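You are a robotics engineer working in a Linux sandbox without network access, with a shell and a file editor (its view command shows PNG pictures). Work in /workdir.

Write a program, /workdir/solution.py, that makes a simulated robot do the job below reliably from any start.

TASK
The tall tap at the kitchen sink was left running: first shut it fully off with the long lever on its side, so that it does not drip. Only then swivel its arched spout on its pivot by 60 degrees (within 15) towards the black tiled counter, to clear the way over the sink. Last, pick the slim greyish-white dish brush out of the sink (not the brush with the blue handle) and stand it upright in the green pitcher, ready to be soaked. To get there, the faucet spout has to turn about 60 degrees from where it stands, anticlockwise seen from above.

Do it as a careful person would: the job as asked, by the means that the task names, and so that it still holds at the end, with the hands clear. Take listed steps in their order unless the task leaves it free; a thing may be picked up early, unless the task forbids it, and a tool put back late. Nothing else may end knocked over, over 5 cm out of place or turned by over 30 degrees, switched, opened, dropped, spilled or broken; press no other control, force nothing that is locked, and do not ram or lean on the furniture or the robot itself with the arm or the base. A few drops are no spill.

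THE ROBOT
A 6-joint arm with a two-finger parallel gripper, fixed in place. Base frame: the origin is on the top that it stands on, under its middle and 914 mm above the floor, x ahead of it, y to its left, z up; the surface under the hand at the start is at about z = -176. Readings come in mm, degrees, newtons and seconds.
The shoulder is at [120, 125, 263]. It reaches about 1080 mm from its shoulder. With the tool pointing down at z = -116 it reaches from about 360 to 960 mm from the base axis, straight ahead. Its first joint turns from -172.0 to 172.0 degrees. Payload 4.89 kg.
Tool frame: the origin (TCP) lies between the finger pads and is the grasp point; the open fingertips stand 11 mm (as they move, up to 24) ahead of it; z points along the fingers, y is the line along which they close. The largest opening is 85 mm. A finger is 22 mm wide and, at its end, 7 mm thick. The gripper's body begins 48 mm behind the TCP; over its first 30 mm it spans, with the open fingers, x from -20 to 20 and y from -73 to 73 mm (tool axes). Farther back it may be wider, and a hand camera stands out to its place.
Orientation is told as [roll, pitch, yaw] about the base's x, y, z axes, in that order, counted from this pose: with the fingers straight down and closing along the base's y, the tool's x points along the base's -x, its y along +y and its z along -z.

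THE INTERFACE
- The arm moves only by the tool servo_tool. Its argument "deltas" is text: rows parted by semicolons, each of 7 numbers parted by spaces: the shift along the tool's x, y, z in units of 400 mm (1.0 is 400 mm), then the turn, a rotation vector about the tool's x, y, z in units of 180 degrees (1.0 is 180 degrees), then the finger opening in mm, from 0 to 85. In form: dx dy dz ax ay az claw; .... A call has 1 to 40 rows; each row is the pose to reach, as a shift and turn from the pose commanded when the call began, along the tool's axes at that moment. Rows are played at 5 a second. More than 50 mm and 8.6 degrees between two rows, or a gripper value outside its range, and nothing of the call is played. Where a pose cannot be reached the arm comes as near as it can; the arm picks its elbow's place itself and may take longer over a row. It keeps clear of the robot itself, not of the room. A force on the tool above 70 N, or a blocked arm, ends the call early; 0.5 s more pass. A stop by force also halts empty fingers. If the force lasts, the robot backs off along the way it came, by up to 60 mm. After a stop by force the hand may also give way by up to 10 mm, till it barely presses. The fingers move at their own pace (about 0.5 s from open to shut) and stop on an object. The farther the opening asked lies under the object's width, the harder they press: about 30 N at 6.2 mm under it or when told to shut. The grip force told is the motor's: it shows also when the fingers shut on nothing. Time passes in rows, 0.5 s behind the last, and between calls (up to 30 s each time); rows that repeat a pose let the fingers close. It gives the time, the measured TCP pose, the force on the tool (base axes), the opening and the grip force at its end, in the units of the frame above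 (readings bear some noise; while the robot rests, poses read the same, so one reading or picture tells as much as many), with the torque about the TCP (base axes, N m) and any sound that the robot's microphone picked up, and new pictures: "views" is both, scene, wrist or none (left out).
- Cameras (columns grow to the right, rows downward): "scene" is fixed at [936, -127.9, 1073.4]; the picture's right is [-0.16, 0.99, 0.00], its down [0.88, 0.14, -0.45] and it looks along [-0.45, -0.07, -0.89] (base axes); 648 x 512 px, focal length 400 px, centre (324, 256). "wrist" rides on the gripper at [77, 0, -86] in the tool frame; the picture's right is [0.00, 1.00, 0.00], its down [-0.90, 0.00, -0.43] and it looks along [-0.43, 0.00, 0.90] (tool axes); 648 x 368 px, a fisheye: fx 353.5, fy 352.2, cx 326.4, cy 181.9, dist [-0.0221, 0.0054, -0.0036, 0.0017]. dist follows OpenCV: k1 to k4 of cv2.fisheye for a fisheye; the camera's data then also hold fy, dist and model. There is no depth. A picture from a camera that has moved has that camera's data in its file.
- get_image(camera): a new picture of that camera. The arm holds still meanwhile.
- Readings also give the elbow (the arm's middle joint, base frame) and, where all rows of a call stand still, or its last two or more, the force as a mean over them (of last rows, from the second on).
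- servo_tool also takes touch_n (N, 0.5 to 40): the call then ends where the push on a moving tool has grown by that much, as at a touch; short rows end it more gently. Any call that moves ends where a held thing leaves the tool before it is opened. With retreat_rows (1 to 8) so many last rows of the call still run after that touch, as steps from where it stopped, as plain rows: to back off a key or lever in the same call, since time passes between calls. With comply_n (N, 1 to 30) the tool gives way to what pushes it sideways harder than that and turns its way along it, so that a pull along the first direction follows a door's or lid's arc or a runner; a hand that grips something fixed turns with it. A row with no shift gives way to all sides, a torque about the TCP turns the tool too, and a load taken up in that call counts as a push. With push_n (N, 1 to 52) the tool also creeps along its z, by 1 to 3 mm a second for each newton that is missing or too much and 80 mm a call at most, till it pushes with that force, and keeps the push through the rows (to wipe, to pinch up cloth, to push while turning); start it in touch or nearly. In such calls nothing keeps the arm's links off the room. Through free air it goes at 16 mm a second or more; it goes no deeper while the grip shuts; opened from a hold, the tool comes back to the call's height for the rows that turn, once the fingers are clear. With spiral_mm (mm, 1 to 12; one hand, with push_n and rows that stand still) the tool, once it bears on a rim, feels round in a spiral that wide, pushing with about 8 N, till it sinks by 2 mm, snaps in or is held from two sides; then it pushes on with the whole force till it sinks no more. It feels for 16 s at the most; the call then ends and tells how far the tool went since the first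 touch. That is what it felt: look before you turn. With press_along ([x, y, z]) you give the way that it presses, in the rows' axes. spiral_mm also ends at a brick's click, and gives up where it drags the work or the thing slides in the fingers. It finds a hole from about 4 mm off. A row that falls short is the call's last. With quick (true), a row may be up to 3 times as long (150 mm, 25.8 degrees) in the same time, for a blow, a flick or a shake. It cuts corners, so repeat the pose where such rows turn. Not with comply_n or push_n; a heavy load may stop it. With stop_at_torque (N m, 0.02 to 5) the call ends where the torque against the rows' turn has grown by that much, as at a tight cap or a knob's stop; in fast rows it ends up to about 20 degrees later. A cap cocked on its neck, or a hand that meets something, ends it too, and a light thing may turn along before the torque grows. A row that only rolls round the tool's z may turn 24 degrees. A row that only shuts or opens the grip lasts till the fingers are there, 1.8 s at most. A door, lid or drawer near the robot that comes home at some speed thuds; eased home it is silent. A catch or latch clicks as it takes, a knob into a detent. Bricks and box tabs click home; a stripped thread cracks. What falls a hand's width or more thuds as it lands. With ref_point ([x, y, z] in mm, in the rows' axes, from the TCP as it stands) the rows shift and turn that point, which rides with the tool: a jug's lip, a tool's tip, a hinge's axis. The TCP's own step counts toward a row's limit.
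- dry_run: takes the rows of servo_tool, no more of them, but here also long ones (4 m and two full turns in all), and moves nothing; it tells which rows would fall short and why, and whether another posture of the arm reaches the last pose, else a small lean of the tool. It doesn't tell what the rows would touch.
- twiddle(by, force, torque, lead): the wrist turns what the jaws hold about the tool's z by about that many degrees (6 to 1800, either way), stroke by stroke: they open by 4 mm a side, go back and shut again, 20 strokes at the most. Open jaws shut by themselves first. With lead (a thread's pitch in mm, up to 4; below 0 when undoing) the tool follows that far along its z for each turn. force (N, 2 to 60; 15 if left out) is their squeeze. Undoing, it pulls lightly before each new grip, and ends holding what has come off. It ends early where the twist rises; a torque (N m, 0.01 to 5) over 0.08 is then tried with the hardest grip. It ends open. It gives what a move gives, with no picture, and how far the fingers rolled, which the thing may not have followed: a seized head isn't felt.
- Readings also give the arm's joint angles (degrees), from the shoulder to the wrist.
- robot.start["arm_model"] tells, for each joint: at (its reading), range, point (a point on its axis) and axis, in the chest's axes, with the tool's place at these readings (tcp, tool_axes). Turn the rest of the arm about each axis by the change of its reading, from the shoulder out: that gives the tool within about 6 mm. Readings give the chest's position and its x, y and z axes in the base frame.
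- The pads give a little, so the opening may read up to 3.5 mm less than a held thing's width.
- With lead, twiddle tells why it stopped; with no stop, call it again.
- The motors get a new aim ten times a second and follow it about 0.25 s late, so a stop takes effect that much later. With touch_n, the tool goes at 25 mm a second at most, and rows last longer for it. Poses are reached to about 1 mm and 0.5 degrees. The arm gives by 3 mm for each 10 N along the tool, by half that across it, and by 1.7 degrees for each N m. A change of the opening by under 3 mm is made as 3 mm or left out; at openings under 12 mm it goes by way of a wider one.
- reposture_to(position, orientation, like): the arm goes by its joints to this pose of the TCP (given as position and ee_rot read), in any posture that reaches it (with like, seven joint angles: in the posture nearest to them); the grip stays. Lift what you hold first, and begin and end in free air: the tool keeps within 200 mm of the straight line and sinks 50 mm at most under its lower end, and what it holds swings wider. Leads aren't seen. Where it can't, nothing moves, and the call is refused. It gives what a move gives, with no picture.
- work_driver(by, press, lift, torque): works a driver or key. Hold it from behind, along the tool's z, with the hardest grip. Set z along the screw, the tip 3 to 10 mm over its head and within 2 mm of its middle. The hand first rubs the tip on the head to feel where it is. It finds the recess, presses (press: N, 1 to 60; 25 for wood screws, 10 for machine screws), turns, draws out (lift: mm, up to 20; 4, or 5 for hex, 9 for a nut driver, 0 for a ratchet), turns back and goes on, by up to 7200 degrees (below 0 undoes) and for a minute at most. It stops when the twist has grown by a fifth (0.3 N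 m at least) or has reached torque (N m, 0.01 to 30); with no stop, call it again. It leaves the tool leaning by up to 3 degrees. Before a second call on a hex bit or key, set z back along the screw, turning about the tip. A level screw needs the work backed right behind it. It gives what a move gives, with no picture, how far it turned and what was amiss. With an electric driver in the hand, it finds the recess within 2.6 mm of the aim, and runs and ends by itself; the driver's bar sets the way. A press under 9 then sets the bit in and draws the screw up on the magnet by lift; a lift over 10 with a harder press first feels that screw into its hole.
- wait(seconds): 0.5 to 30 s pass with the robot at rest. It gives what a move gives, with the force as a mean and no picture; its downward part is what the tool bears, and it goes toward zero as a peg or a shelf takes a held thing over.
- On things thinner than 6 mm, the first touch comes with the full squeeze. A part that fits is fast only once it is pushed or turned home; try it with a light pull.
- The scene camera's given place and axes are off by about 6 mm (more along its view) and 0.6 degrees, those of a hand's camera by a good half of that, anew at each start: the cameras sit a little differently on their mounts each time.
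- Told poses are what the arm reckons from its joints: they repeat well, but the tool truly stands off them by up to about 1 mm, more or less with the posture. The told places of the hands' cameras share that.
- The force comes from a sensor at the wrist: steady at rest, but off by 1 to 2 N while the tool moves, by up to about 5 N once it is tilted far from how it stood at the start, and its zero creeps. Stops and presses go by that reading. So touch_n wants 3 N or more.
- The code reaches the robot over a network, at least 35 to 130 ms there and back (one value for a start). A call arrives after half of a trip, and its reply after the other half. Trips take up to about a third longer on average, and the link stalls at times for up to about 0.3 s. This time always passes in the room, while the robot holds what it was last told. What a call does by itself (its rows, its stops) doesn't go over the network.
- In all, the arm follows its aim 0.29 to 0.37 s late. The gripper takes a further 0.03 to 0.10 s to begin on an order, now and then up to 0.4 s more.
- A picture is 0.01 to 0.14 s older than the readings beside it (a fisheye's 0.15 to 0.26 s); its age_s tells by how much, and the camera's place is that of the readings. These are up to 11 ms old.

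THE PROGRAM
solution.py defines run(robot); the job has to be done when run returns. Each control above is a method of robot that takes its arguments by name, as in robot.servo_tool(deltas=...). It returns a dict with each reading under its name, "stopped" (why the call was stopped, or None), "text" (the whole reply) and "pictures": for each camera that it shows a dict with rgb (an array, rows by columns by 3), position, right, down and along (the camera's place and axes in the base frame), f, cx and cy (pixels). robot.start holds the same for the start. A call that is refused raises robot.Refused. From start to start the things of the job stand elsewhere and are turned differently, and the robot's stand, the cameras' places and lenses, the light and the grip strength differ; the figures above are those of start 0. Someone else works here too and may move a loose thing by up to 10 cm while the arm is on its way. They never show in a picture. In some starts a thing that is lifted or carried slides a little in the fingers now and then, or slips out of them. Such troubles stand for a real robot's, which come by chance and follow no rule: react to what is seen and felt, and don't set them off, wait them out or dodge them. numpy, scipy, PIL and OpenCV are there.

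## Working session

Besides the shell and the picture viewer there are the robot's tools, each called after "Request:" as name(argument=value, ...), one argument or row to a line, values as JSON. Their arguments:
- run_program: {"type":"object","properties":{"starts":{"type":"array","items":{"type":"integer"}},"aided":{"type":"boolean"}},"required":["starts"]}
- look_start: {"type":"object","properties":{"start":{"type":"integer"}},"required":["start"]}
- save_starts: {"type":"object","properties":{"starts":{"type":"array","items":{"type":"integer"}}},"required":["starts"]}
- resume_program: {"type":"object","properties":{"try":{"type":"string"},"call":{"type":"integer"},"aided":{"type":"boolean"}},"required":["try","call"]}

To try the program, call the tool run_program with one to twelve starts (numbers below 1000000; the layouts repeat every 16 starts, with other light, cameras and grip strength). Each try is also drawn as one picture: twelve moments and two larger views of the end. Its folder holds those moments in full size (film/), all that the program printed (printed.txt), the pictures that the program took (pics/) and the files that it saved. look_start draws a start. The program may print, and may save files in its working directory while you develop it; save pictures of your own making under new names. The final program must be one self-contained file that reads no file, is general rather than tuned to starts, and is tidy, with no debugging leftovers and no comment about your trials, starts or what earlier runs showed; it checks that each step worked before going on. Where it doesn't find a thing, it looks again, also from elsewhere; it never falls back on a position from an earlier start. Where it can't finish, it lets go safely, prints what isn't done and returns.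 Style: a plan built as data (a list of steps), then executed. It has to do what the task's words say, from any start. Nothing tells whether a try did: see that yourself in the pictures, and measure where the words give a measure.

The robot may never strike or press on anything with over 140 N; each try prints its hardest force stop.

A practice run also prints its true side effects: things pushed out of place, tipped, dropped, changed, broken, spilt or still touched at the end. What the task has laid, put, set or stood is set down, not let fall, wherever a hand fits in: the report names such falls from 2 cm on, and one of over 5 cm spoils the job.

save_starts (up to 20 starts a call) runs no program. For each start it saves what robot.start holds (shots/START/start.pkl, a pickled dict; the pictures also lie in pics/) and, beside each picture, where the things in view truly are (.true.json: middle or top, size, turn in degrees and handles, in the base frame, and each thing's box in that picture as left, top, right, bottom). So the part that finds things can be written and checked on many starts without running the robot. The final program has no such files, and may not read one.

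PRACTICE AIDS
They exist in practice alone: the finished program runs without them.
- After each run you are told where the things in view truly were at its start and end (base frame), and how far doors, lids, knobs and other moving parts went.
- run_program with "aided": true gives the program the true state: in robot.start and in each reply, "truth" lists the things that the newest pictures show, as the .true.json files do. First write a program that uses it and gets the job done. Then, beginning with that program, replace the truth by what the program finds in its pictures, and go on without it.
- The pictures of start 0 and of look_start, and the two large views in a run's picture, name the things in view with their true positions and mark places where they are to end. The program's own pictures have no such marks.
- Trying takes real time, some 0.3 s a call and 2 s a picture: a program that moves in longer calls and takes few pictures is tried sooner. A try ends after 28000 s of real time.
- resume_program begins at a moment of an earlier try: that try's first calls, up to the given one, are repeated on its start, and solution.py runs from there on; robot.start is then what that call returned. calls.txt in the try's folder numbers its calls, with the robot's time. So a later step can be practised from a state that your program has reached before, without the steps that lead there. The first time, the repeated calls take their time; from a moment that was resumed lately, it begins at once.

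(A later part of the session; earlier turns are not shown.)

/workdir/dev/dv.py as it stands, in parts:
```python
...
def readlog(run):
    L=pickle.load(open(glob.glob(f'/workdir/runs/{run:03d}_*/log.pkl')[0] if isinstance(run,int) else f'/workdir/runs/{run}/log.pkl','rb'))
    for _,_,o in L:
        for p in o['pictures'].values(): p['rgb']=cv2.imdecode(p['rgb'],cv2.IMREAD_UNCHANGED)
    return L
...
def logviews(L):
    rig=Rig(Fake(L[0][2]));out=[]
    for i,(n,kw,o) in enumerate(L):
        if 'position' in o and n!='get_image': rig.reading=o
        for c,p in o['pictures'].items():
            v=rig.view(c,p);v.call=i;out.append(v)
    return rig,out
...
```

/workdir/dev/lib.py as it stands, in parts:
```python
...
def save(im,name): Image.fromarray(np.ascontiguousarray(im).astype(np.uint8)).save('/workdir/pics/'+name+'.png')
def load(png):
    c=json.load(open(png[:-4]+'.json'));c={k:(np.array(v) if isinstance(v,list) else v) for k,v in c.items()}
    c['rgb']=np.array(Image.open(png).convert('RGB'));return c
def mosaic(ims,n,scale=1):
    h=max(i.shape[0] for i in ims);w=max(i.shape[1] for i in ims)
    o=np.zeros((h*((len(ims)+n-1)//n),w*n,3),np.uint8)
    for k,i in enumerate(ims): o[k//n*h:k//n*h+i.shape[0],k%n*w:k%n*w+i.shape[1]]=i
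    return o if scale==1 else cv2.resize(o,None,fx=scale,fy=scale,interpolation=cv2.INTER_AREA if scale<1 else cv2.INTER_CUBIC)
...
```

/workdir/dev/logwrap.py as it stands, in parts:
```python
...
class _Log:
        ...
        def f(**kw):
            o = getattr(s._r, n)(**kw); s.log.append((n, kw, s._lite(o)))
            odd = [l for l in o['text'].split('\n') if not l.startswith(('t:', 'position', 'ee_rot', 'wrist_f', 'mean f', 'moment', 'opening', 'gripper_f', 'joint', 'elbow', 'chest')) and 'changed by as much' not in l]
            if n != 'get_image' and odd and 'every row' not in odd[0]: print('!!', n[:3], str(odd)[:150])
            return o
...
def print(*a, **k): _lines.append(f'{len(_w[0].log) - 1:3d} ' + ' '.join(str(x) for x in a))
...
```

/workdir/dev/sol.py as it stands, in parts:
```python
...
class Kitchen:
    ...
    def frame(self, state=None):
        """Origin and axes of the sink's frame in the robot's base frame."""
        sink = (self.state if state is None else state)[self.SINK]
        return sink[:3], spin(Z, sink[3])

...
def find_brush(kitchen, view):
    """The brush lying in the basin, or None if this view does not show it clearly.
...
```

```bash
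cd /workdir/dev; for d in ../runs/020_*; do echo == $d; grep -E "TRUE|trouble|!!|left out" $d/notes.txt | grep -v "stops so far" | sed 's/array//g; s/  */ /g' | cut -c1-170; done
```

```text
== ../runs/020_start114
 74 TRUE 0 (([ 81.6, 335.2, -173.6]), ([ 0., -1., 0.]), 88)
 92 !! ser ['heard: thud']
129 TRUE 1 (([-308.2, 207.6, -170.9]), ([ 1. , 0.2, -0. ]), 86)
130 !! dry ['would fall short: row 27, 28, 29, 30, 31, 32, 33, 34, 35, 36, 37, 38, 39, 40 (row 27: joint 6 at its end (1 is at the shoulder); short by 4.0 mm and
131 !! dry ['would fall short: row 27, 28, 29, 30, 31, 32, 33, 34, 35, 36, 37, 38, 39, 40 (row 27: joint 6 at its end (1 is at the shoulder); short by 3.0 mm and
132 !! dry ['would fall short: row 27, 28, 29, 30, 31, 32, 33, 34, 35, 36, 37, 38, 39, 40 (row 27: joint 6 at its end (1 is at the shoulder); short by 4.0 mm and
133 !! dry ['would fall short: row 34, 35, 36, 37, 38, 39, 40 (row 34: joint 6 at its end (1 is at the shoulder); short by 6.0 mm and 128.0 degrees; another post
134 !! dry ['would fall short: row 35, 36, 37, 38, 39, 40 (row 35: joint 6 at its end (1 is at the shoulder); short by 5.0 mm and 132.0 degrees; another posture 
135 !! dry ['would fall short: row 31, 32, 33, 34, 35, 36, 37, 38, 39, 40 (row 31: joint 6 at its end (1 is at the shoulder); short by 4.0 mm and 116.0 degrees; 
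136 !! dry ['would fall short: row 31, 32, 33, 34, 35, 36, 37, 38, 39, 40 (row 31: joint 6 at its end (1 is at the shoulder); short by 3.0 mm and 114.0 degrees; 
137 !! dry ['would fall short: row 31, 32, 33, 34, 35, 36, 37, 38, 39, 40 (row 31: joint 6 at its end (1 is at the shoulder); short by 4.0 mm and 112.0 degrees; 
138 !! dry ['would fall short: row 31, 32, 33, 34, 35, 36, 37, 38, 39, 40 (row 31: joint 6 at its end (1 is at the shoulder); short by 4.0 mm and 119.0 degrees; 
139 !! dry ['would fall short: row 31, 32, 33, 34, 35, 36, 37, 38, 39, 40 (row 31: joint 6 at its end (1 is at the shoulder); short by 3.0 mm and 117.0 degrees; 
140 !! dry ['would fall short: row 31, 32, 33, 34, 35, 36, 37, 38, 39, 40 (row 31: joint 6 at its end (1 is at the shoulder); short by 4.0 mm and 115.0 degrees; 
141 !! dry ['would fall short: row 31, 32, 33, 34, 35, 36, 37, 38, 39, 40 (row 31: joint 6 at its end (1 is at the shoulder); short by 5.0 mm and 117.0 degrees; 
142 !! dry ['would fall short: row 31, 32, 33, 34, 35, 36, 37, 38, 39, 40 (row 31: joint 6 at its end (1 is at the shoulder); short by 4.0 mm and 115.0 degrees; 
143 !! dry ['would fall short: row 31, 32, 33, 34, 35, 36, 37, 38, 39, 40 (row 31: joint 6 at its end (1 is at the shoulder); short by 5.0 mm and 113.0 degrees; 
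144 !! dry ['would fall short: row 34, 35, 36, 37, 38, 39, 40 (row 34: joint 6 at its end (1 is at the shoulder); short by 5.0 mm and 115.0 degrees; another post
145 !! dry ['would fall short: row 34, 35, 36, 37, 38, 39, 40 (row 34: joint 6 at its end (1 is at the shoulder); short by 3.0 mm and 113.0 degrees; another post
146 !! dry ['would fall short: row 34, 35, 36, 37, 38, 39, 40 (row 34: joint 6 at its end (1 is at the shoulder); short by 4.0 mm and 112.0 degrees; another post
147 !! dry ['would fall short: row 35, 36, 37, 38, 39, 40 (row 35: joint 6 at its end (1 is at the shoulder); short by 5.0 mm and 119.0 degrees; another posture 
148 !! dry ['would fall short: row 35, 36, 37, 38, 39, 40 (row 35: joint 6 at its end (1 is at the shoulder); short by 4.0 mm and 117.0 degrees; another posture 
149 !! dry ['would fall short: row 35, 36, 37, 38, 39, 40 (row 35: joint 6 at its end (1 is at the shoulder); short by 4.0 mm and 115.0 degrees; another posture 
149 trouble there is no clear way for the arm
157 !! dry ['would fall short: row 27, 28, 29, 30, 31, 32, 33, 34, 35, 36, 37, 38, 39 (row 27: joint 6 at its end (1 is at the shoulder); short by 4.0 mm and 132
158 !! dry ['would fall short: row 27, 28, 29, 30, 31, 32, 33, 34, 35, 36, 37, 38, 39, 40 (row 27: joint 6 at its end (1 is at the shoulder); short by 3.0 mm and
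159 !! dry ['would fall short: row 27, 28, 29, 30, 31, 32, 33, 34, 35, 36, 37, 38, 39, 40 (row 27: joint 6 at its end (1 is at the shoulder); short by 2.0 mm and
160 !! dry ['would fall short: row 27, 28, 29, 30, 31, 32, 33, 34, 35, 36, 37, 38, 39, 40 (row 27: joint 6 at its end (1 is at the shoulder); short by 3.0 mm and
161 !! dry ['would fall short: row 31, 32, 33, 34, 35, 36, 37, 38, 39, 40 (row 31: joint 6 at its end (1 is at the shoulder); short by 5.0 mm and 129.0 degrees; 
162 !! dry ['would fall short: row 31, 32, 33, 34, 35, 36, 37, 38, 39, 40 (row 31: joint 6 at its end (1 is at the shoulder); short by 4.0 mm and 132.0 degrees; 
163 !! dry ['would fall short: row 31, 32, 33, 34, 35, 36, 37, 38, 39, 40 (row 31: joint 6 at its end (1 is at the shoulder); short by 5.0 mm and 129.0 degrees; 
164 !! dry ['would fall short: row 34, 35, 36, 37, 38, 39, 40 (row 34: joint 6 at its end (1 is at the shoulder); short by 5.0 mm and 128.0 degrees; another post
165 !! dry ['would fall short: row 31, 32, 33, 34, 35, 36, 37, 38, 39, 40 (row 31: joint 6 at its end (1 is at the shoulder); short by 3.0 mm and 116.0 degrees; 
166 !! dry ['would fall short: row 31, 32, 33, 34, 35, 36, 37, 38, 39, 40 (row 31: joint 6 at its end (1 is at the shoulder); short by 3.0 mm and 114.0 degrees; 
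167 !! dry ['would fall short: row 31, 32, 33, 34, 35, 36, 37, 38, 39, 40 (row 31: joint 6 at its end (1 is at the shoulder); short by 3.0 mm and 112.0 degrees; 
168 !! dry ['would fall short: row 31, 32, 33, 34, 35, 36, 37, 38, 39, 40 (row 31: joint 6 at its end (1 is at the shoulder); short by 4.0 mm and 119.0 degrees; 
169 !! dry ['would fall short: row 31, 32, 33, 34, 35, 36, 37, 38, 39, 40 (row 31: joint 6 at its end (1 is at the shoulder); short by 3.0 mm and 117.0 degrees; 
170 !! dry ['would fall short: row 31, 32, 33, 34, 35, 36, 37, 38, 39, 40 (row 31: joint 6 at its end (1 is at the shoulder); short by 3.0 mm and 115.0 degrees; 
171 !! dry ['would fall short: row 31, 32, 33, 34, 35, 36, 37, 38, 39, 40 (row 31: joint 6 at its end (1 is at the shoulder); short by 4.0 mm and 117.0 degrees; 
172 !! dry ['would fall short: row 31, 32, 33, 34, 35, 36, 37, 38, 39, 40 (row 31: joint 6 at its end (1 is at the shoulder); short by 3.0 mm and 115.0 degrees; 
173 !! dry ['would fall short: row 31, 32, 33, 34, 35, 36, 37, 38, 39, 40 (row 31: joint 6 at its end (1 is at the shoulder); short by 4.0 mm and 112.0 degrees; 
174 !! dry ['would fall short: row 34, 35, 36, 37, 38, 39, 40 (row 34: joint 6 at its end (1 is at the shoulder); short by 4.0 mm and 115.0 degrees; another post
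175 !! dry ['would fall short: row 34, 35, 36, 37, 38, 39, 40 (row 34: joint 6 at its end (1 is at the shoulder); short by 3.0 mm and 113.0 degrees; another post
176 !! dry ['would fall short: row 34, 35, 36, 37, 38, 39, 40 (row 34: joint 6 at its end (1 is at the shoulder); short by 4.0 mm and 111.0 degrees; another post
177 !! dry ['would fall short: row 35, 36, 37, 38, 39, 40 (row 35: joint 6 at its end (1 is at the shoulder); short by 5.0 mm and 119.0 degrees; another posture 
178 !! dry ['would fall short: row 35, 36, 37, 38, 39, 40 (row 35: joint 6 at its end (1 is at the shoulder); short by 4.0 mm and 117.0 degrees; another posture 
179 !! dry ['would fall short: row 35, 36, 37, 38, 39, 40 (row 35: joint 6 at its end (1 is at the shoulder); short by 3.0 mm and 115.0 degrees; another posture 
179 trouble there is no clear way for the arm
224 TRUE 2 (([-308.2, 207.6, -170.9]), ([ 1. , 0.2, -0. ]), 86)
225 !! dry ['would fall short: row 27, 28, 29, 30, 31, 32, 33, 34, 35, 36, 37, 38, 39, 40 (row 27: joint 6 at its end (1 is at the shoulder); short by 4.0 mm and
226 !! dry ['would fall short: row 27, 28, 29, 30, 31, 32, 33, 34, 35, 36, 37, 38, 39, 40 (row 27: joint 6 at its end (1 is at the shoulder); short by 3.0 mm and
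227 !! dry ['would fall short: row 27, 28, 29, 30, 31, 32, 33, 34, 35, 36, 37, 38, 39, 40 (row 27: joint 6 at its end (1 is at the shoulder); short by 4.0 mm and
228 !! dry ['would fall short: row 35, 36, 37, 38, 39, 40 (row 35: joint 6 at its end (1 is at the shoulder); short by 5.0 mm and 122.0 degrees; another posture 
229 !! dry ['would fall short: row 35, 36, 37, 38, 39, 40 (row 35: joint 6 at its end (1 is at the shoulder); short by 5.0 mm and 132.0 degrees; another posture 
230 !! dry ['would fall short: row 31, 32, 33, 34, 35, 36, 37, 38, 39, 40 (row 31: joint 6 at its end (1 is at the shoulder); short by 4.0 mm and 116.0 degrees; 
231 !! dry ['would fall short: row 31, 32, 33, 34, 35, 36, 37, 38, 39, 40 (row 31: joint 6 at its end (1 is at the shoulder); short by 3.0 mm and 114.0 degrees; 
232 !! dry ['would fall short: row 31, 32, 33, 34, 35, 36, 37, 38, 39, 40 (row 31: joint 6 at its end (1 is at the shoulder); short by 4.0 mm and 112.0 degrees; 
233 !! dry ['would fall short: row 31, 32, 33, 34, 35, 36, 37, 38, 39, 40 (row 31: joint 6 at its end (1 is at the shoulder); short by 4.0 mm and 119.0 degrees; 
234 !! dry ['would fall short: row 31, 32, 33, 34, 35, 36, 37, 38, 39, 40 (row 31: joint 6 at its end (1 is at the shoulder); short by 3.0 mm and 117.0 degrees; 
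235 !! dry ['would fall short: row 31, 32, 33, 34, 35, 36, 37, 38, 39, 40 (row 31: joint 6 at its end (1 is at the shoulder); short by 4.0 mm and 115.0 degrees; 
236 !! dry ['would fall short: row 31, 32, 33, 34, 35, 36, 37, 38, 39, 40 (row 31: joint 6 at its end (1 is at the shoulder); short by 5.0 mm and 117.0 degrees; 
237 !! dry ['would fall short: row 31, 32, 33, 34, 35, 36, 37, 38, 39, 40 (row 31: joint 6 at its end (1 is at the shoulder); short by 4.0 mm and 115.0 degrees; 
238 !! dry ['would fall short: row 31, 32, 33, 34, 35, 36, 37, 38, 39, 40 (row 31: joint 6 at its end (1 is at the shoulder); short by 5.0 mm and 113.0 degrees; 
239 !! dry ['would fall short: row 34, 35, 36, 37, 38, 39, 40 (row 34: joint 6 at its end (1 is at the shoulder); short by 4.0 mm and 115.0 degrees; another post
240 !! dry ['would fall short: row 34, 35, 36, 37, 38, 39, 40 (row 34: joint 6 at its end (1 is at the shoulder); short by 4.0 mm and 113.0 degrees; another post
241 !! dry ['would fall short: row 34, 35, 36, 37, 38, 39, 40 (row 34: joint 6 at its end (1 is at the shoulder); short by 4.0 mm and 111.0 degrees; another post
242 !! dry ['would fall short: row 35, 36, 37, 38, 39, 40 (row 35: joint 6 at its end (1 is at the shoulder); short by 5.0 mm and 119.0 degrees; another posture 
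243 !! dry ['would fall short: row 35, 36, 37, 38, 39, 40 (row 35: joint 6 at its end (1 is at the shoulder); short by 4.0 mm and 117.0 degrees; another posture 
244 !! dry ['would fall short: row 35, 36, 37, 38, 39, 40 (row 35: joint 6 at its end (1 is at the shoulder); short by 4.0 mm and 115.0 degrees; another posture 
244 trouble there is no clear way for the arm
250 !! dry ['would fall short: row 27, 28, 29, 30, 31, 32, 33, 34, 35, 36, 37, 38, 39 (row 27: joint 6 at its end (1 is at the shoulder); short by 4.0 mm and 132
251 !! dry ['would fall short: row 27, 28, 29, 30, 31, 32, 33, 34, 35, 36, 37, 38, 39, 40 (row 27: joint 6 at its end (1 is at the shoulder); short by 4.0 mm and
252 !! dry ['would fall short: row 27, 28, 29, 30, 31, 32, 33, 34, 35, 36, 37, 38, 39, 40 (row 27: joint 6 at its end (1 is at the shoulder); short by 2.0 mm and
253 !! dry ['would fall short: row 27, 28, 29, 30, 31, 32, 33, 34, 35, 36, 37, 38, 39, 40 (row 27: joint 6 at its end (1 is at the shoulder); short by 3.0 mm and
254 !! dry ['would fall short: row 32, 33, 34, 35, 36, 37, 38, 39, 40 (row 32: joint 6 at its end (1 is at the shoulder); short by 4.0 mm and 123.0 degrees; anot
255 !! dry ['would fall short: row 31, 32, 33, 34, 35, 36, 37, 38, 39, 40 (row 31: joint 6 at its end (1 is at the shoulder); short by 4.0 mm and 132.0 degrees; 
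256 !! dry ['would fall short: row 31, 32, 33, 34, 35, 36, 37, 38, 39, 40 (row 31: joint 6 at its end (1 is at the shoulder); short by 5.0 mm and 129.0 degrees; 
257 !! dry ['would fall short: row 35, 36, 37, 38, 39, 40 (row 35: joint 6 at its end (1 is at the shoulder); short by 4.0 mm and 122.0 degrees; another posture 
258 !! dry ['would fall short: row 31, 32, 33, 34, 35, 36, 37, 38, 39, 40 (row 31: joint 6 at its end (1 is at the shoulder); short by 3.0 mm and 116.0 degrees; 
259 !! dry ['would fall short: row 31, 32, 33, 34, 35, 36, 37, 38, 39, 40 (row 31: joint 6 at its end (1 is at the shoulder); short by 3.0 mm and 114.0 degrees; 
260 !! dry ['would fall short: row 31, 32, 33, 34, 35, 36, 37, 38, 39, 40 (row 31: joint 6 at its end (1 is at the shoulder); short by 3.0 mm and 112.0 degrees; 
261 !! dry ['would fall short: row 31, 32, 33, 34, 35, 36, 37, 38, 39, 40 (row 31: joint 6 at its end (1 is at the shoulder); short by 4.0 mm and 119.0 degrees; 
262 !! dry ['would fall short: row 31, 32, 33, 34, 35, 36, 37, 38, 39, 40 (row 31: joint 6 at its end (1 is at the shoulder); short by 3.0 mm and 117.0 degrees; 
263 !! dry ['would fall short: row 31, 32, 33, 34, 35, 36, 37, 38, 39, 40 (row 31: joint 6 at its end (1 is at the shoulder); short by 3.0 mm and 115.0 degrees; 
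264 !! dry ['would fall short: row 31, 32, 33, 34, 35, 36, 37, 38, 39, 40 (row 31: joint 6 at its end (1 is at the shoulder); short by 4.0 mm and 117.0 degrees; 
265 !! dry ['would fall short: row 31, 32, 33, 34, 35, 36, 37, 38, 39, 40 (row 31: joint 6 at its end (1 is at the shoulder); short by 3.0 mm and 115.0 degrees; 
266 !! dry ['would fall short: row 31, 32, 33, 34, 35, 36, 37, 38, 39, 40 (row 31: joint 6 at its end (1 is at the shoulder); short by 3.0 mm and 113.0 degrees; 
267 !! dry ['would fall short: row 34, 35, 36, 37, 38, 39, 40 (row 34: joint 6 at its end (1 is at the shoulder); short by 4.0 mm and 115.0 degrees; another post
268 !! dry ['would fall short: row 34, 35, 36, 37, 38, 39, 40 (row 34: joint 6 at its end (1 is at the shoulder); short by 3.0 mm and 113.0 degrees; another post
269 !! dry ['would fall short: row 34, 35, 36, 37, 38, 39, 40 (row 34: joint 6 at its end (1 is at the shoulder); short by 4.0 mm and 111.0 degrees; another post
270 !! dry ['would fall short: row 35, 36, 37, 38, 39, 40 (row 35: joint 6 at its end (1 is at the shoulder); short by 5.0 mm and 119.0 degrees; another posture 
271 !! dry ['would fall short: row 35, 36, 37, 38, 39, 40 (row 35: joint 6 at its end (1 is at the shoulder); short by 4.0 mm and 117.0 degrees; another posture 
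272 !! dry ['would fall short: row 35, 36, 37, 38, 39, 40 (row 35: joint 6 at its end (1 is at the shoulder); short by 4.0 mm and 115.0 degrees; another posture 
272 trouble there is no clear way for the arm
313 TRUE 3 (([-308.2, 207.6, -170.9]), ([ 1. , 0.2, -0. ]), 86)
314 !! dry ['would fall short: row 27, 28, 29, 30, 31, 32, 33, 34, 35, 36, 37, 38, 39, 40 (row 27: joint 6 at its end (1 is at the shoulder); short by 4.0 mm and
315 !! dry ['would fall short: row 27, 28, 29, 30, 31, 32, 33, 34, 35, 36, 37, 38, 39, 40 (row 27: joint 6 at its end (1 is at the shoulder); short by 3.0 mm and
316 !! dry ['would fall short: row 27, 28, 29, 30, 31, 32, 33, 34, 35, 36, 37, 38, 39, 40 (row 27: joint 6 at its end (1 is at the shoulder); short by 4.0 mm and
317 !! dry ['would fall short: row 35, 36, 37, 38, 39, 40 (row 35: joint 6 at its end (1 is at the shoulder); short by 5.0 mm and 123.0 degrees; another posture 
< truncated lines 102-163 >
...ns/020_start208
 1 !! dry ["would fall short: row 2, 3, 4, 5, 6 (row 2: the arm would meet the robot's body; short by 8.0 mm and 0.0 degrees; no clear posture reaches the last 
 78 TRUE 0 (([ 81.1, 335. , -173.7]), ([-0., -1., 0.]), 88)
 96 !! ser ['heard: thud']
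136 TRUE 1 (([ 190.4, 381. , -171.3]), ([-0.6, -0.8, 0. ]), 86)
137 !! dry ['would fall short: row 27, 28, 29, 30, 31, 32 (row 27: joint 6 at its end (1 is at the shoulder); short by 2.0 mm and 114.0 degrees; another posture 
138 !! dry ['would fall short: row 27, 28, 29, 30, 31, 32, 33, 34, 35, 36 (row 27: joint 6 at its end (1 is at the shoulder); short by 1.0 mm and 106.0 degrees; 
139 !! dry ['would fall short: row 27, 28, 29, 30, 31, 32, 33, 34, 35, 36 (row 27: joint 6 at its end (1 is at the shoulder); short by 2.0 mm and 114.0 degrees; 
140 !! dry ['would fall short: row 27, 28, 29, 30, 31, 32, 33, 34, 35, 36 (row 27: joint 6 at its end (1 is at the shoulder); short by 1.0 mm and 107.0 degrees; 
141 !! dry ['would fall short: row 27, 28, 29, 30, 31, 32, 33, 34, 35, 36, 37, 38, 39 (row 27: joint 6 at its end (1 is at the shoulder); short by 2.0 mm and 104
142 !! dry ['would fall short: row 27, 28, 29, 30, 31, 32, 33, 34, 35, 36, 37, 38, 39, 40 (row 27: joint 6 at its end (1 is at the shoulder); short by 3.0 mm and
143 !! dry ['would fall short: row 31, 32, 33, 34, 35, 36 (row 31: joint 6 at its end (1 is at the shoulder); short by 3.0 mm and 113.0 degrees; another posture 
144 !! dry ['would fall short: row 31, 32, 33, 34, 35, 36 (row 31: joint 6 at its end (1 is at the shoulder); short by 2.0 mm and 114.0 degrees; another posture 
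145 !! dry ['would fall short: row 31, 32, 33, 34, 35, 36 (row 31: joint 6 at its end (1 is at the shoulder); short by 4.0 mm and 113.0 degrees; another posture 
146 !! dry ['would fall short: row 34, 35, 36, 37, 38, 39 (row 34: joint 6 at its end (1 is at the shoulder); short by 3.0 mm and 112.0 degrees; another posture 
147 !! dry ['would fall short: row 35, 36, 37, 38, 39, 40 (row 35: joint 6 at its end (1 is at the shoulder); short by 3.0 mm and 114.0 degrees; another posture 
148 !! dry ['would fall short: row 31, 32, 33, 34, 35, 36, 37, 38, 39, 40 (row 31: joint 6 at its end (1 is at the shoulder); short by 2.0 mm and 104.0 degrees; 
149 !! dry ['would fall short: row 31, 32, 33, 34, 35, 36, 37, 38, 39, 40 (row 31: joint 6 at its end (1 is at the shoulder); short by 3.0 mm and 113.0 degrees; 
150 !! dry ['would fall short: row 31, 32, 33, 34, 35, 36, 37, 38, 39, 40 (row 31: joint 6 at its end (1 is at the shoulder); short by 2.0 mm and 105.0 degrees; 
151 !! dry ['would fall short: row 31, 32, 33, 34, 35, 36, 37, 38, 39, 40 (row 31: joint 6 at its end (1 is at the shoulder); short by 2.0 mm and 102.0 degrees; 
152 !! dry ['would fall short: row 31, 32, 33, 34, 35, 36, 37, 38, 39, 40 (row 31: joint 6 at its end (1 is at the shoulder); short by 4.0 mm and 113.0 degrees; 
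153 !! dry ['would fall short: row 31, 32, 33, 34, 35, 36, 37, 38, 39, 40 (row 31: joint 6 at its end (1 is at the shoulder); short by 1.0 mm and 106.0 degrees; 
154 !! dry ['would fall short: row 31, 32, 33, 34, 35, 36, 37, 38, 39, 40 (row 31: joint 6 at its end (1 is at the shoulder); short by 2.0 mm and 114.0 degrees; 
155 !! dry ['would fall short: row 31, 32, 33, 34, 35, 36, 37, 38, 39, 40 (row 31: joint 6 at its end (1 is at the shoulder); short by 1.0 mm and 107.0 degrees; 
156 !! dry ['would fall short: row 31, 32, 33, 34, 35, 36, 37, 38, 39, 40 (row 31: joint 6 at its end (1 is at the shoulder); short by 1.0 mm and 104.0 degrees; 
157 !! dry ['would fall short: row 31, 32, 33, 34, 35, 36, 37, 38, 39, 40 (row 31: joint 6 at its end (1 is at the shoulder); short by 2.0 mm and 114.0 degrees; 
158 !! dry ['would fall short: row 31, 32, 33, 34, 35, 36, 37, 38, 39, 40 (row 31: joint 6 at its end (1 is at the shoulder); short by 2.0 mm and 104.0 degrees; 
159 !! dry ['would fall short: row 31, 32, 33, 34, 35, 36, 37, 38, 39, 40 (row 31: joint 6 at its end (1 is at the shoulder); short by 4.0 mm and 113.0 degrees; 
160 !! dry ['would fall short: row 31, 32, 33, 34, 35, 36, 37, 38, 39, 40 (row 31: joint 6 at its end (1 is at the shoulder); short by 1.0 mm and 106.0 degrees; 
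161 !! dry ['would fall short: row 31, 32, 33, 34, 35, 36, 37, 38, 39, 40 (row 31: joint 6 at its end (1 is at the shoulder); short by 3.0 mm and 102.0 degrees; 
162 !! dry ['would fall short: row 31, 32, 33, 34, 35, 36, 37, 38, 39, 40 (row 31: joint 6 at its end (1 is at the shoulder); short by 5.0 mm and 113.0 degrees; 
163 !! dry ['would fall short: row 34, 35, 36, 37, 38, 39, 40 (row 34: joint 6 at its end (1 is at the shoulder); short by 3.0 mm and 104.0 degrees; another post
164 !! dry ['would fall short: row 34, 35, 36, 37, 38, 39, 40 (row 34: joint 6 at its end (1 is at the shoulder); short by 3.0 mm and 112.0 degrees; another post
165 !! dry ['would fall short: row 34, 35, 36, 37, 38, 39, 40 (row 34: joint 6 at its end (1 is at the shoulder); short by 3.0 mm and 105.0 degrees; another post
166 !! dry ['would fall short: row 34, 35, 36, 37, 38, 39, 40 (row 34: joint 6 at its end (1 is at the shoulder); short by 1.0 mm and 102.0 degrees; another post
167 !! dry ['would fall short: row 34, 35, 36, 37, 38, 39, 40 (row 34: joint 6 at its end (1 is at the shoulder); short by 3.0 mm and 112.0 degrees; another post
168 !! dry ['would fall short: row 35, 36, 37, 38, 39, 40 (row 35: joint 6 at its end (1 is at the shoulder); short by 2.0 mm and 106.0 degrees; another posture 
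169 !! dry ['would fall short: row 35, 36, 37, 38, 39, 40 (row 35: joint 6 at its end (1 is at the shoulder); short by 2.0 mm and 114.0 degrees; another posture 
170 !! dry ['would fall short: row 35, 36, 37, 38, 39, 40 (row 35: joint 6 at its end (1 is at the shoulder); short by 2.0 mm and 107.0 degrees; another posture 
171 !! dry ['would fall short: row 35, 36, 37, 38, 39, 40 (row 35: joint 6 at its end (1 is at the shoulder); short by 2.0 mm and 104.0 degrees; another posture 
172 !! dry ['would fall short: row 35, 36, 37, 38, 39, 40 (row 35: joint 6 at its end (1 is at the shoulder); short by 2.0 mm and 114.0 degrees; another posture 
172 trouble there is no clear way for the arm
178 !! dry ['would fall short: row 27, 28, 29, 30, 31, 32 (row 27: joint 6 at its end (1 is at the shoulder); short by 2.0 mm and 114.0 degrees; another posture 
179 !! dry ['would fall short: row 27, 28, 29, 30, 31, 32, 33, 34, 35, 36 (row 27: joint 6 at its end (1 is at the shoulder); short by 1.0 mm and 106.0 degrees; 
180 !! dry ['would fall short: row 27, 28, 29, 30, 31, 32, 33, 34, 35, 36 (row 27: joint 6 at its end (1 is at the shoulder); short by 2.0 mm and 114.0 degrees; 
181 !! dry ['would fall short: row 27, 28, 29, 30, 31, 32, 33, 34, 35, 36 (row 27: joint 6 at its end (1 is at the shoulder); short by 1.0 mm and 107.0 degrees; 
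182 !! dry ['would fall short: row 27, 28, 29, 30, 31, 32, 33, 34, 35, 36, 37, 38, 39 (row 27: joint 6 at its end (1 is at the shoulder); short by 1.0 mm and 104
183 !! dry ['would fall short: row 27, 28, 29, 30, 31, 32, 33, 34, 35, 36, 37, 38, 39, 40 (row 27: joint 6 at its end (1 is at the shoulder); short by 2.0 mm and
184 !! dry ['would fall short: row 31, 32, 33, 34, 35, 36 (row 31: joint 6 at its end (1 is at the shoulder); short by 3.0 mm and 113.0 degrees; another posture 
185 !! dry ['would fall short: row 31, 32, 33, 34, 35, 36 (row 31: joint 6 at its end (1 is at the shoulder); short by 3.0 mm and 115.0 degrees; another posture 
186 !! dry ['would fall short: row 31, 32, 33, 34, 35, 36 (row 31: joint 6 at its end (1 is at the shoulder); short by 3.0 mm and 113.0 degrees; another posture 
187 !! dry ['would fall short: row 34, 35, 36, 37, 38, 39 (row 34: joint 6 at its end (1 is at the shoulder); short by 4.0 mm and 112.0 degrees; another posture 
188 !! dry ['would fall short: row 35, 36, 37, 38, 39, 40 (row 35: joint 6 at its end (1 is at the shoulder); short by 4.0 mm and 115.0 degrees; another posture 
189 !! dry ['would fall short: row 31, 32, 33, 34, 35, 36, 37, 38, 39, 40 (row 31: joint 6 at its end (1 is at the shoulder); short by 2.0 mm and 104.0 degrees; 
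190 !! dry ['would fall short: row 31, 32, 33, 34, 35, 36, 37, 38, 39, 40 (row 31: joint 6 at its end (1 is at the shoulder); short by 3.0 mm and 113.0 degrees; 
191 !! dry ['would fall short: row 31, 32, 33, 34, 35, 36, 37, 38, 39, 40 (row 31: joint 6 at its end (1 is at the shoulder); short by 2.0 mm and 105.0 degrees; 
192 !! dry ['would fall short: row 31, 32, 33, 34, 35, 36, 37, 38, 39, 40 (row 31: joint 6 at its end (1 is at the shoulder); short by 2.0 mm and 102.0 degrees; 
193 !! dry ['would fall short: row 31, 32, 33, 34, 35, 36, 37, 38, 39, 40 (row 31: joint 6 at its end (1 is at the shoulder); short by 4.0 mm and 113.0 degrees; 
194 !! dry ['would fall short: row 31, 32, 33, 34, 35, 36, 37, 38, 39, 40 (row 31: joint 6 at its end (1 is at the shoulder); short by 2.0 mm and 106.0 degrees; 
195 !! dry ['would fall short: row 31, 32, 33, 34, 35, 36, 37, 38, 39, 40 (row 31: joint 6 at its end (1 is at the shoulder); short by 2.0 mm and 114.0 degrees; 
196 !! dry ['would fall short: row 31, 32, 33, 34, 35, 36, 37, 38, 39, 40 (row 31: joint 6 at its end (1 is at the shoulder); short by 2.0 mm and 107.0 degrees; 
197 !! dry ['would fall short: row 31, 32, 33, 34, 35, 36, 37, 38, 39, 40 (row 31: joint 6 at its end (1 is at the shoulder); short by 1.0 mm and 104.0 degrees; 
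198 !! dry ['would fall short: row 31, 32, 33, 34, 35, 36, 37, 38, 39, 40 (row 31: joint 6 at its end (1 is at the shoulder); short by 2.0 mm and 114.0 degrees; 
199 !! dry ['would fall short: row 31, 32, 33, 34, 35, 36, 37, 38, 39, 40 (row 31: joint 6 at its end (1 is at the shoulder); short by 2.0 mm and 105.0 degrees; 
200 !! dry ['would fall short: row 31, 32, 33, 34, 35, 36, 37, 38, 39, 40 (row 31: joint 6 at its end (1 is at the shoulder); short by 2.0 mm and 113.0 degrees; 
201 !! dry ['would fall short: row 31, 32, 33, 34, 35, 36, 37, 38, 39, 40 (row 31: joint 6 at its end (1 is at the shoulder); short by 2.0 mm and 106.0 degrees; 
202 !! dry ['would fall short: row 31, 32, 33, 34, 35, 36, 37, 38, 39, 40 (row 31: joint 6 at its end (1 is at the shoulder); short by 2.0 mm and 103.0 degrees; 
203 !! dry ['would fall short: row 31, 32, 33, 34, 35, 36, 37, 38, 39, 40 (row 31: joint 6 at its end (1 is at the shoulder); short by 3.0 mm and 113.0 degrees; 
204 !! dry ['would fall short: row 34, 35, 36, 37, 38, 39, 40 (row 34: joint 6 at its end (1 is at the shoulder); short by 4.0 mm and 104.0 degrees; another post
205 !! dry ['would fall short: row 34, 35, 36, 37, 38, 39, 40 (row 34: joint 6 at its end (1 is at the shoulder); short by 3.0 mm and 112.0 degrees; another post
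206 !! dry ['would fall short: row 34, 35, 36, 37, 38, 39, 40 (row 34: joint 6 at its end (1 is at the shoulder); short by 4.0 mm and 105.0 degrees; another post
207 !! dry ['would fall short: row 34, 35, 36, 37, 38, 39, 40 (row 34: joint 6 at its end (1 is at the shoulder); short by 2.0 mm and 102.0 degrees; another post
208 !! dry ['would fall short: row 34, 35, 36, 37, 38, 39, 40 (row 34: joint 6 at its end (1 is at the shoulder); short by 3.0 mm and 112.0 degrees; another post
209 !! dry ['would fall short: row 35, 36, 37, 38, 39, 40 (row 35: joint 6 at its end (1 is at the shoulder); short by 3.0 mm and 106.0 degrees; another posture 
210 !! dry ['would fall short: row 35, 36, 37, 38, 39, 40 (row 35: joint 6 at its end (1 is at the shoulder); short by 3.0 mm and 114.0 degrees; another posture 
211 !! dry ['would fall short: row 35, 36, 37, 38, 39, 40 (row 35: joint 6 at its end (1 is at the shoulder); short by 4.0 mm and 107.0 degrees; another posture 
212 !! dry ['would fall short: row 35, 36, 37, 38, 39, 40 (row 35: joint 6 at its end (1 is at the shoulder); short by 2.0 mm and 104.0 degrees; another posture 
213 !! dry ['would fall short: row 35, 36, 37, 38, 39, 40 (row 35: joint 6 at its end (1 is at the shoulder); short by 2.0 mm and 114.0 degrees; another posture 
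213 trouble there is no clear way for the arm
254 TRUE 2 (([ 190.4, 381. , -171.3]), ([-0.6, -0.8, 0. ]), 86)
263 trouble the brush is not between the fingers
280 trouble the brush is not between the fingers
322 TRUE 3 (([ 190.4, 381. , -171.3]), ([-0.6, -0.8, 0. ]), 86)
331 trouble the brush is not between the fingers
346 trouble the brush is not between the fingers
390 TRUE 4 (([ 191.4, 383. , -171.2]), ([-0.6, -0.8, 0. ]), 86)
== ../runs/020_start22
 1 !! dry ["would fall short: row 2, 3, 4, 5, 6 (row 2: the arm would meet the robot's body; short by 15.0 mm and 0.0 degrees; no clear posture reaches the last
 2 !! dry ["would fall short: row 3, 4, 5, 6, 7 (row 3: the arm would meet the robot's body; short by 14.0 mm and 0.0 degrees; no clear posture reaches the last
 3 !! dry ["would fall short: row 5, 6, 7 (row 5: the arm would meet the robot's body; short by 14.0 mm and 0.0 degrees; another posture of the arm reaches the 
 10 !! dry ["would fall short: row 3, 4, 5, 6, 7, 8, 9, 10, 11, 12, 13 (row 3: the arm would meet the robot's body; short by 15.0 mm and 0.0 degrees; another pos
 11 !! dry ["would fall short: row 3, 4, 5, 6, 7, 8, 9, 10, 11, 12, 13, 14, 15, 16, 17, 18, 19 (row 3: the arm would meet the robot's body; short by 15.0 mm and 
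 12 !! dry ["would fall short: row 3, 4, 5, 6, 7, 8, 9, 10, 11, 12, 13, 14, 15, 16 (row 3: the arm would meet the robot's body; short by 15.0 mm and 0.0 degrees;
 13 !! dry ["would fall short: row 3, 4, 5 (row 3: the arm would meet the robot's body; short by 15.0 mm and 0.0 degrees; another posture of the arm reaches the 
 14 !! dry ["would fall short: row 3, 4, 5, 6, 7, 8, 9, 10, 11, 12, 13, 14, 15, 16, 17, 18, 19, 20, 21 (row 3: the arm would meet the robot's body; short by 15.0
 86 TRUE 0 (([ 81.3, 335.1, -173.6]), ([ 0., -1., 0.]), 88)
104 !! ser ['heard: thud']
141 TRUE 1 (([-253.4, 215.4, -172.4]), ([1. , 0.1, 0. ]), 86)
150 trouble the brush is not between the fingers
165 trouble the brush is not between the fingers
209 TRUE 2 (([-253.4, 215.4, -172.4]), ([1. , 0.1, 0. ]), 86)
218 trouble the brush is not between the fingers
233 trouble the brush is not between the fingers
275 TRUE 3 (([-253.4, 215.4, -172.4]), ([1. , 0.1, 0. ]), 86)
284 trouble the brush is not between the fingers
299 trouble the brush is not between the fingers
341 TRUE 4 (([-253.4, 215.4, -172.4]), ([1. , 0.1, 0. ]), 86)
== ../runs/020_start247
 76 TRUE 0 (([ 82.4, 334.2, -173.7]), ([ 0., -1., 0.]), 88)
 91 !! ser ['heard: thud']
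128 TRUE 1 (([ 20.3, 74.1, -171.5]), ([0.6, 0.8, 0. ]), 88)
184 TRUE 2 (([ 194.6, 166.6, -175.5]), ([-0.8, 0.6, 0. ]), 88)
198 !! ser ['heard: thud']
236 TRUE 3 (([ 200.3, 253.7, -175.4]), ([-0.9, -0.4, 0. ]), 90)
245 trouble the brush is not between the fingers
260 trouble the brush is not between the fingers
302 TRUE 4 (([ 204.3, 252.5, -175.3]), ([-0.9, -0.4, 0. ]), 90)
```

```bash
cd /workdir/dev; f(){ awk -v a=$2 -v b=$3 '$1>=a && $1<=b' ../runs/020_start$1/notes.txt | grep -v "dry" | sed 's/  */ /g' | cut -c1-110 | tr '\n' '|'; echo; }; f 22 141 152; f 208 254 264; f 247 236 246; for s in 115 116; do grep -E "TRUE|trouble" ../runs/020_start$s/notes.txt | sed 's/array//g; s/  */ /g' | cut -c1-90; done
cat > t5.py <<'E'
from dv import *
ims=[]
for s,n in ((22,1),(208,1),(247,3)):
    r=f'020_start{s}';L=readlog(r);rig,V=logviews(L);index,state=pickle.load(open(f'../runs/{r}/index.pkl','rb'))
    c=[c for a,i,c in index if a==n and i==2][0]
    ims.append([v for v in V if v.call==c][0].rgb)
lib.save(lib.mosaic(ims,2),'m')
E
python t5.py
```

```text
141 pitcher 0.70 [264. 154. 0.]|141 TRUE 1 (array([-253.4, 215.4, -172.4]), array([1. , 0.1, 0. ]), 86)|141 roomiest 8 |141 roomiest 23 (205, 208, 0)|142 roomiest 0 |147 floor False True [-0.4 -0.7 -0.6]|150 trouble the brush is not between the fingers|
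254 pitcher 0.79 [259. 308. 0.]|254 TRUE 2 (array([ 190.4, 381. , -171.3]), array([-0.6, -0.8, 0. ]), 86)|254 roomiest 8 |254 roomiest 15 (205, 15, 0)|255 roomiest 12 |260 floor False True [ 1.5 -0.9 -0.8]|263 trouble the brush is not between the fingers|
236 pitcher 0.44 [222. 249. 0.]|236 TRUE 3 (array([ 200.3, 253.7, -175.4]), array([-0.9, -0.4, 0. ]), 90)|236 roomiest 8 |236 roomiest 14 (150, 15, 0)|237 roomiest 0 |242 floor False True [ 1.1 -1.8 -0.1]|245 trouble the brush is not between the fingers|
 77 TRUE 0 (([ 82.7, 333.8, -173.7]), ([-0., -1., 0.]), 88)
134 TRUE 1 (([ 2.3, 331.5, -173.8]), ([-0.3, -0.9, 0. ]), 88)
194 TRUE 2 (([ 98.6, 332. , -173.8]), ([-1. , -0.3, 0. ]), 88)
249 TRUE 3 (([ 53.2, 252.4, -177.8]), ([-1. , -0.1, 0. ]), 88)
304 TRUE 4 (([ 126.5, 328.1, -174. ]), ([-1. , 0.2, 0. ]), 88)
 74 TRUE 0 (([ 82.3, 334.9, -173.7]), ([-0., -1., 0.]), 88)
131 TRUE 1 (([ 49.6, 375. , -171.6]), ([-0.4, -0.9, 0. ]), 88)
186 TRUE 2 (([ 67. , 75.7, -171.6]), ([1. , 0.1, 0. ]), 88)
186 trouble no grip
191 trouble no grip
232 TRUE 3 (([ 67. , 75.7, -171.6]), ([1. , 0.1, 0. ]), 88)
232 trouble no grip
237 trouble no grip
278 TRUE 4 (([ 67. , 75.7, -171.6]), ([1. , 0.1, 0. ]), 88)
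```

View /workdir/pics/m.png

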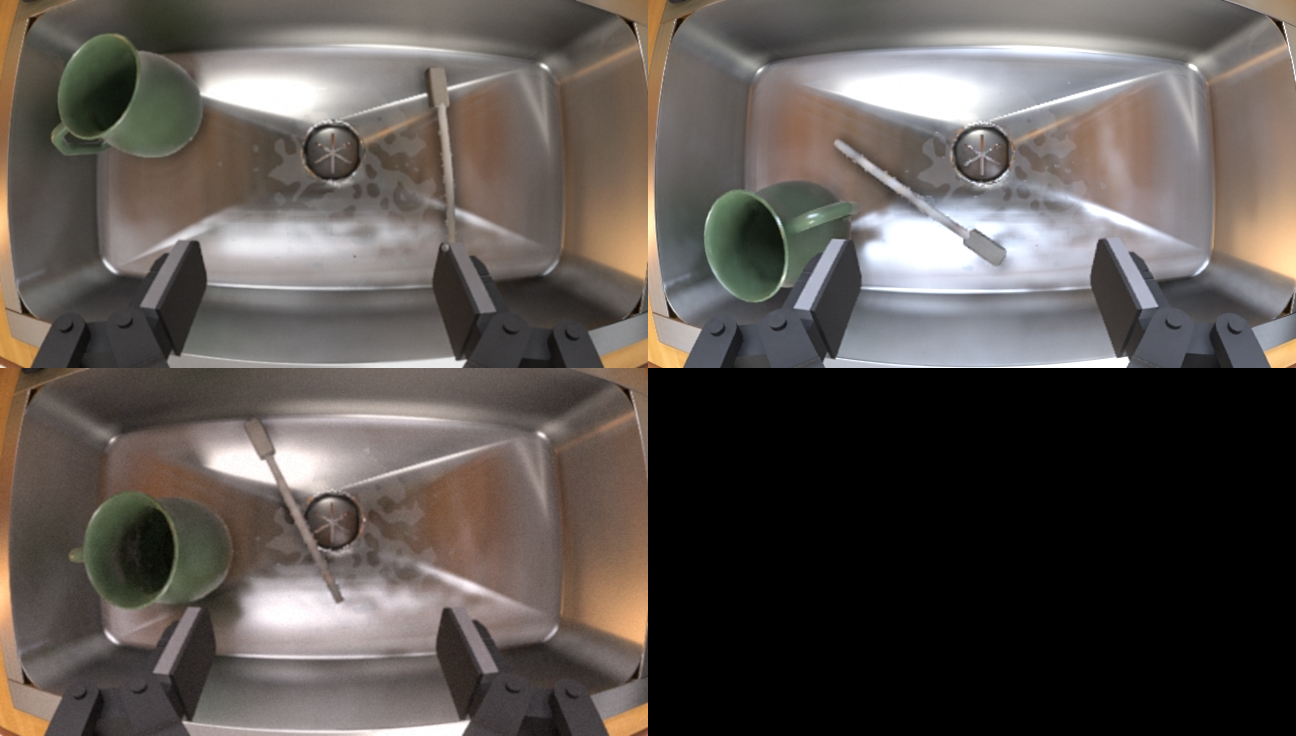

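```bash
cd /workdir/dev; cat > data.py <<'E'
from dv import *
def build(runs):
    D=[]
    for r in runs:
        L=readlog(r);rig,V=logviews(L);index,state=pickle.load(open(f'../runs/{r}/index.pkl','rb'))
        k=rig.kitchen;k.state=state;o,f=k.frame();last=None
        for n in sorted({a for a,_,_ in index}):
            vs={i:[v for v in V if v.call==c][0] for a,i,c in index if a==n}
            T={}
            for v in vs.values():
                for t in L[v.call][2].get('truth',[]): T[t['name']]=t
            t=T['dish brush'];c=f.T@(np.array(t['centre'])-o)
            if last is not None and np.linalg.norm(c-last)<8: continue
            last=c
            D.append(dict(run=r,n=n,k=k,views=vs,centre=c,t=t,p=T['stoneware pitcher']))
    return D
if __name__=='__main__':
    import glob,os
    D=build([os.path.basename(os.path.dirname(p)) for p in sorted(glob.glob('../runs/*/index.pkl'))])
    pickle.dump(D,open('data.pkl','wb'));print(len(D))
E
python data.py; cat > t6.py <<'E'
from dv import *
from multiprocessing import Pool
cv2.setNumThreads(1)
D=pickle.load(open('data.pkl','rb'))
def one(j):
    d=D[j];row=[]
    for i in range(9):
        if i not in d['views']: row.append('    -    ');continue
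        out=[];sol.note=lambda *a:out.append(a)
        find_brush(d['k'],d['views'][i])
        s=float(out[0][0].split()[1]);tail,dirn=out[0][1],out[0][2]/100;nx=float(out[0][3].split()[1])
        e=np.linalg.norm((tail+134.5*dirn-d['centre'])[:2])
        row.append('%s%3.0f/%2.0f  '%(' ' if e<16 else 'X',s*100,nx*100))
    return d['run'][9:].rjust(3)+' %d '%d['n']+''.join(row)+str(d['centre'][:2].round())
with Pool(2) as p:
    for l in p.map(one,range(len(D))): print(l)
E
time python t6.py
```

```text
18
114 0   81/38    77/32    67/43    60/28    61/27    54/35    79/47    54/37    60/25  [ 82. 201.]
114 1   73/30    59/34    58/50    53/25    49/39    65/29    68/52    49/48    56/24  [-175.  229.]
115 0   90/52    86/41    96/48    96/49    87/37    72/44   112/58    79/47    80/38  [ 82. 199.]
115 1   76/52    74/32    84/34    56/38    75/31    99/45    81/41    97/40    66/44  [-40. 204.]
115 2   88/61    82/64    69/62    67/36    63/53    48/42    91/67    47/39    54/48  [-31. 298.]
115 3  117/82    97/65   101/60    68/54    91/56   109/63    95/53   100/56    74/61  [-81. 239.]
115 4  110/45  X 36/36    56/44  X 43/35  X 33/29    56/43    56/39    52/37  X 38/34  [ -6. 350.]
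116 0   94/41    83/44    95/45    81/37    79/32    79/39   100/52    64/39    85/35  [ 82. 200.]
116 1   88/37    90/34    85/41    60/54    81/40    67/49    82/36    52/45    55/46  [  1. 249.]
116 2   65/44  X 53/50  X 54/52  X 52/52    45/42    71/63    63/61    79/55    52/51  [201.  87.]
208 0   94/52    82/50    95/56    87/53    92/50    79/40   111/58    76/36    90/42  [ 81. 200.]
208 1   92/51    69/39    91/36    63/45    98/36    67/43    92/37    62/35    57/55  [115. 269.]
 22 0  105/43    95/49    80/43    86/38    84/32    71/44   103/55    66/40    79/36  [ 82. 201.]
 22 1   83/48    53/37    77/49    94/34    71/50    83/47    67/49    75/44    74/32  [-120.  230.]
247 0   76/38    61/35    67/46    62/42    55/32    51/35    82/45    42/36    65/27  [ 82. 200.]
247 1   52/31    51/29    44/37    57/29    48/32    59/31    66/36    47/28    60/24  [ 95. 186.]
247 2 X 40/31    50/25  X 28/27  X 43/29  X 29/19  X 37/33  X 32/30  X 31/27  X 41/25  [ 84. 244.]
247 3   70/37    29/24    69/31  X 39/38    49/34    40/33    65/37  X 33/30    38/32  [ 79. 195.]
real	1m18.222s
user	2m27.345s
sys	0m5.636s
```

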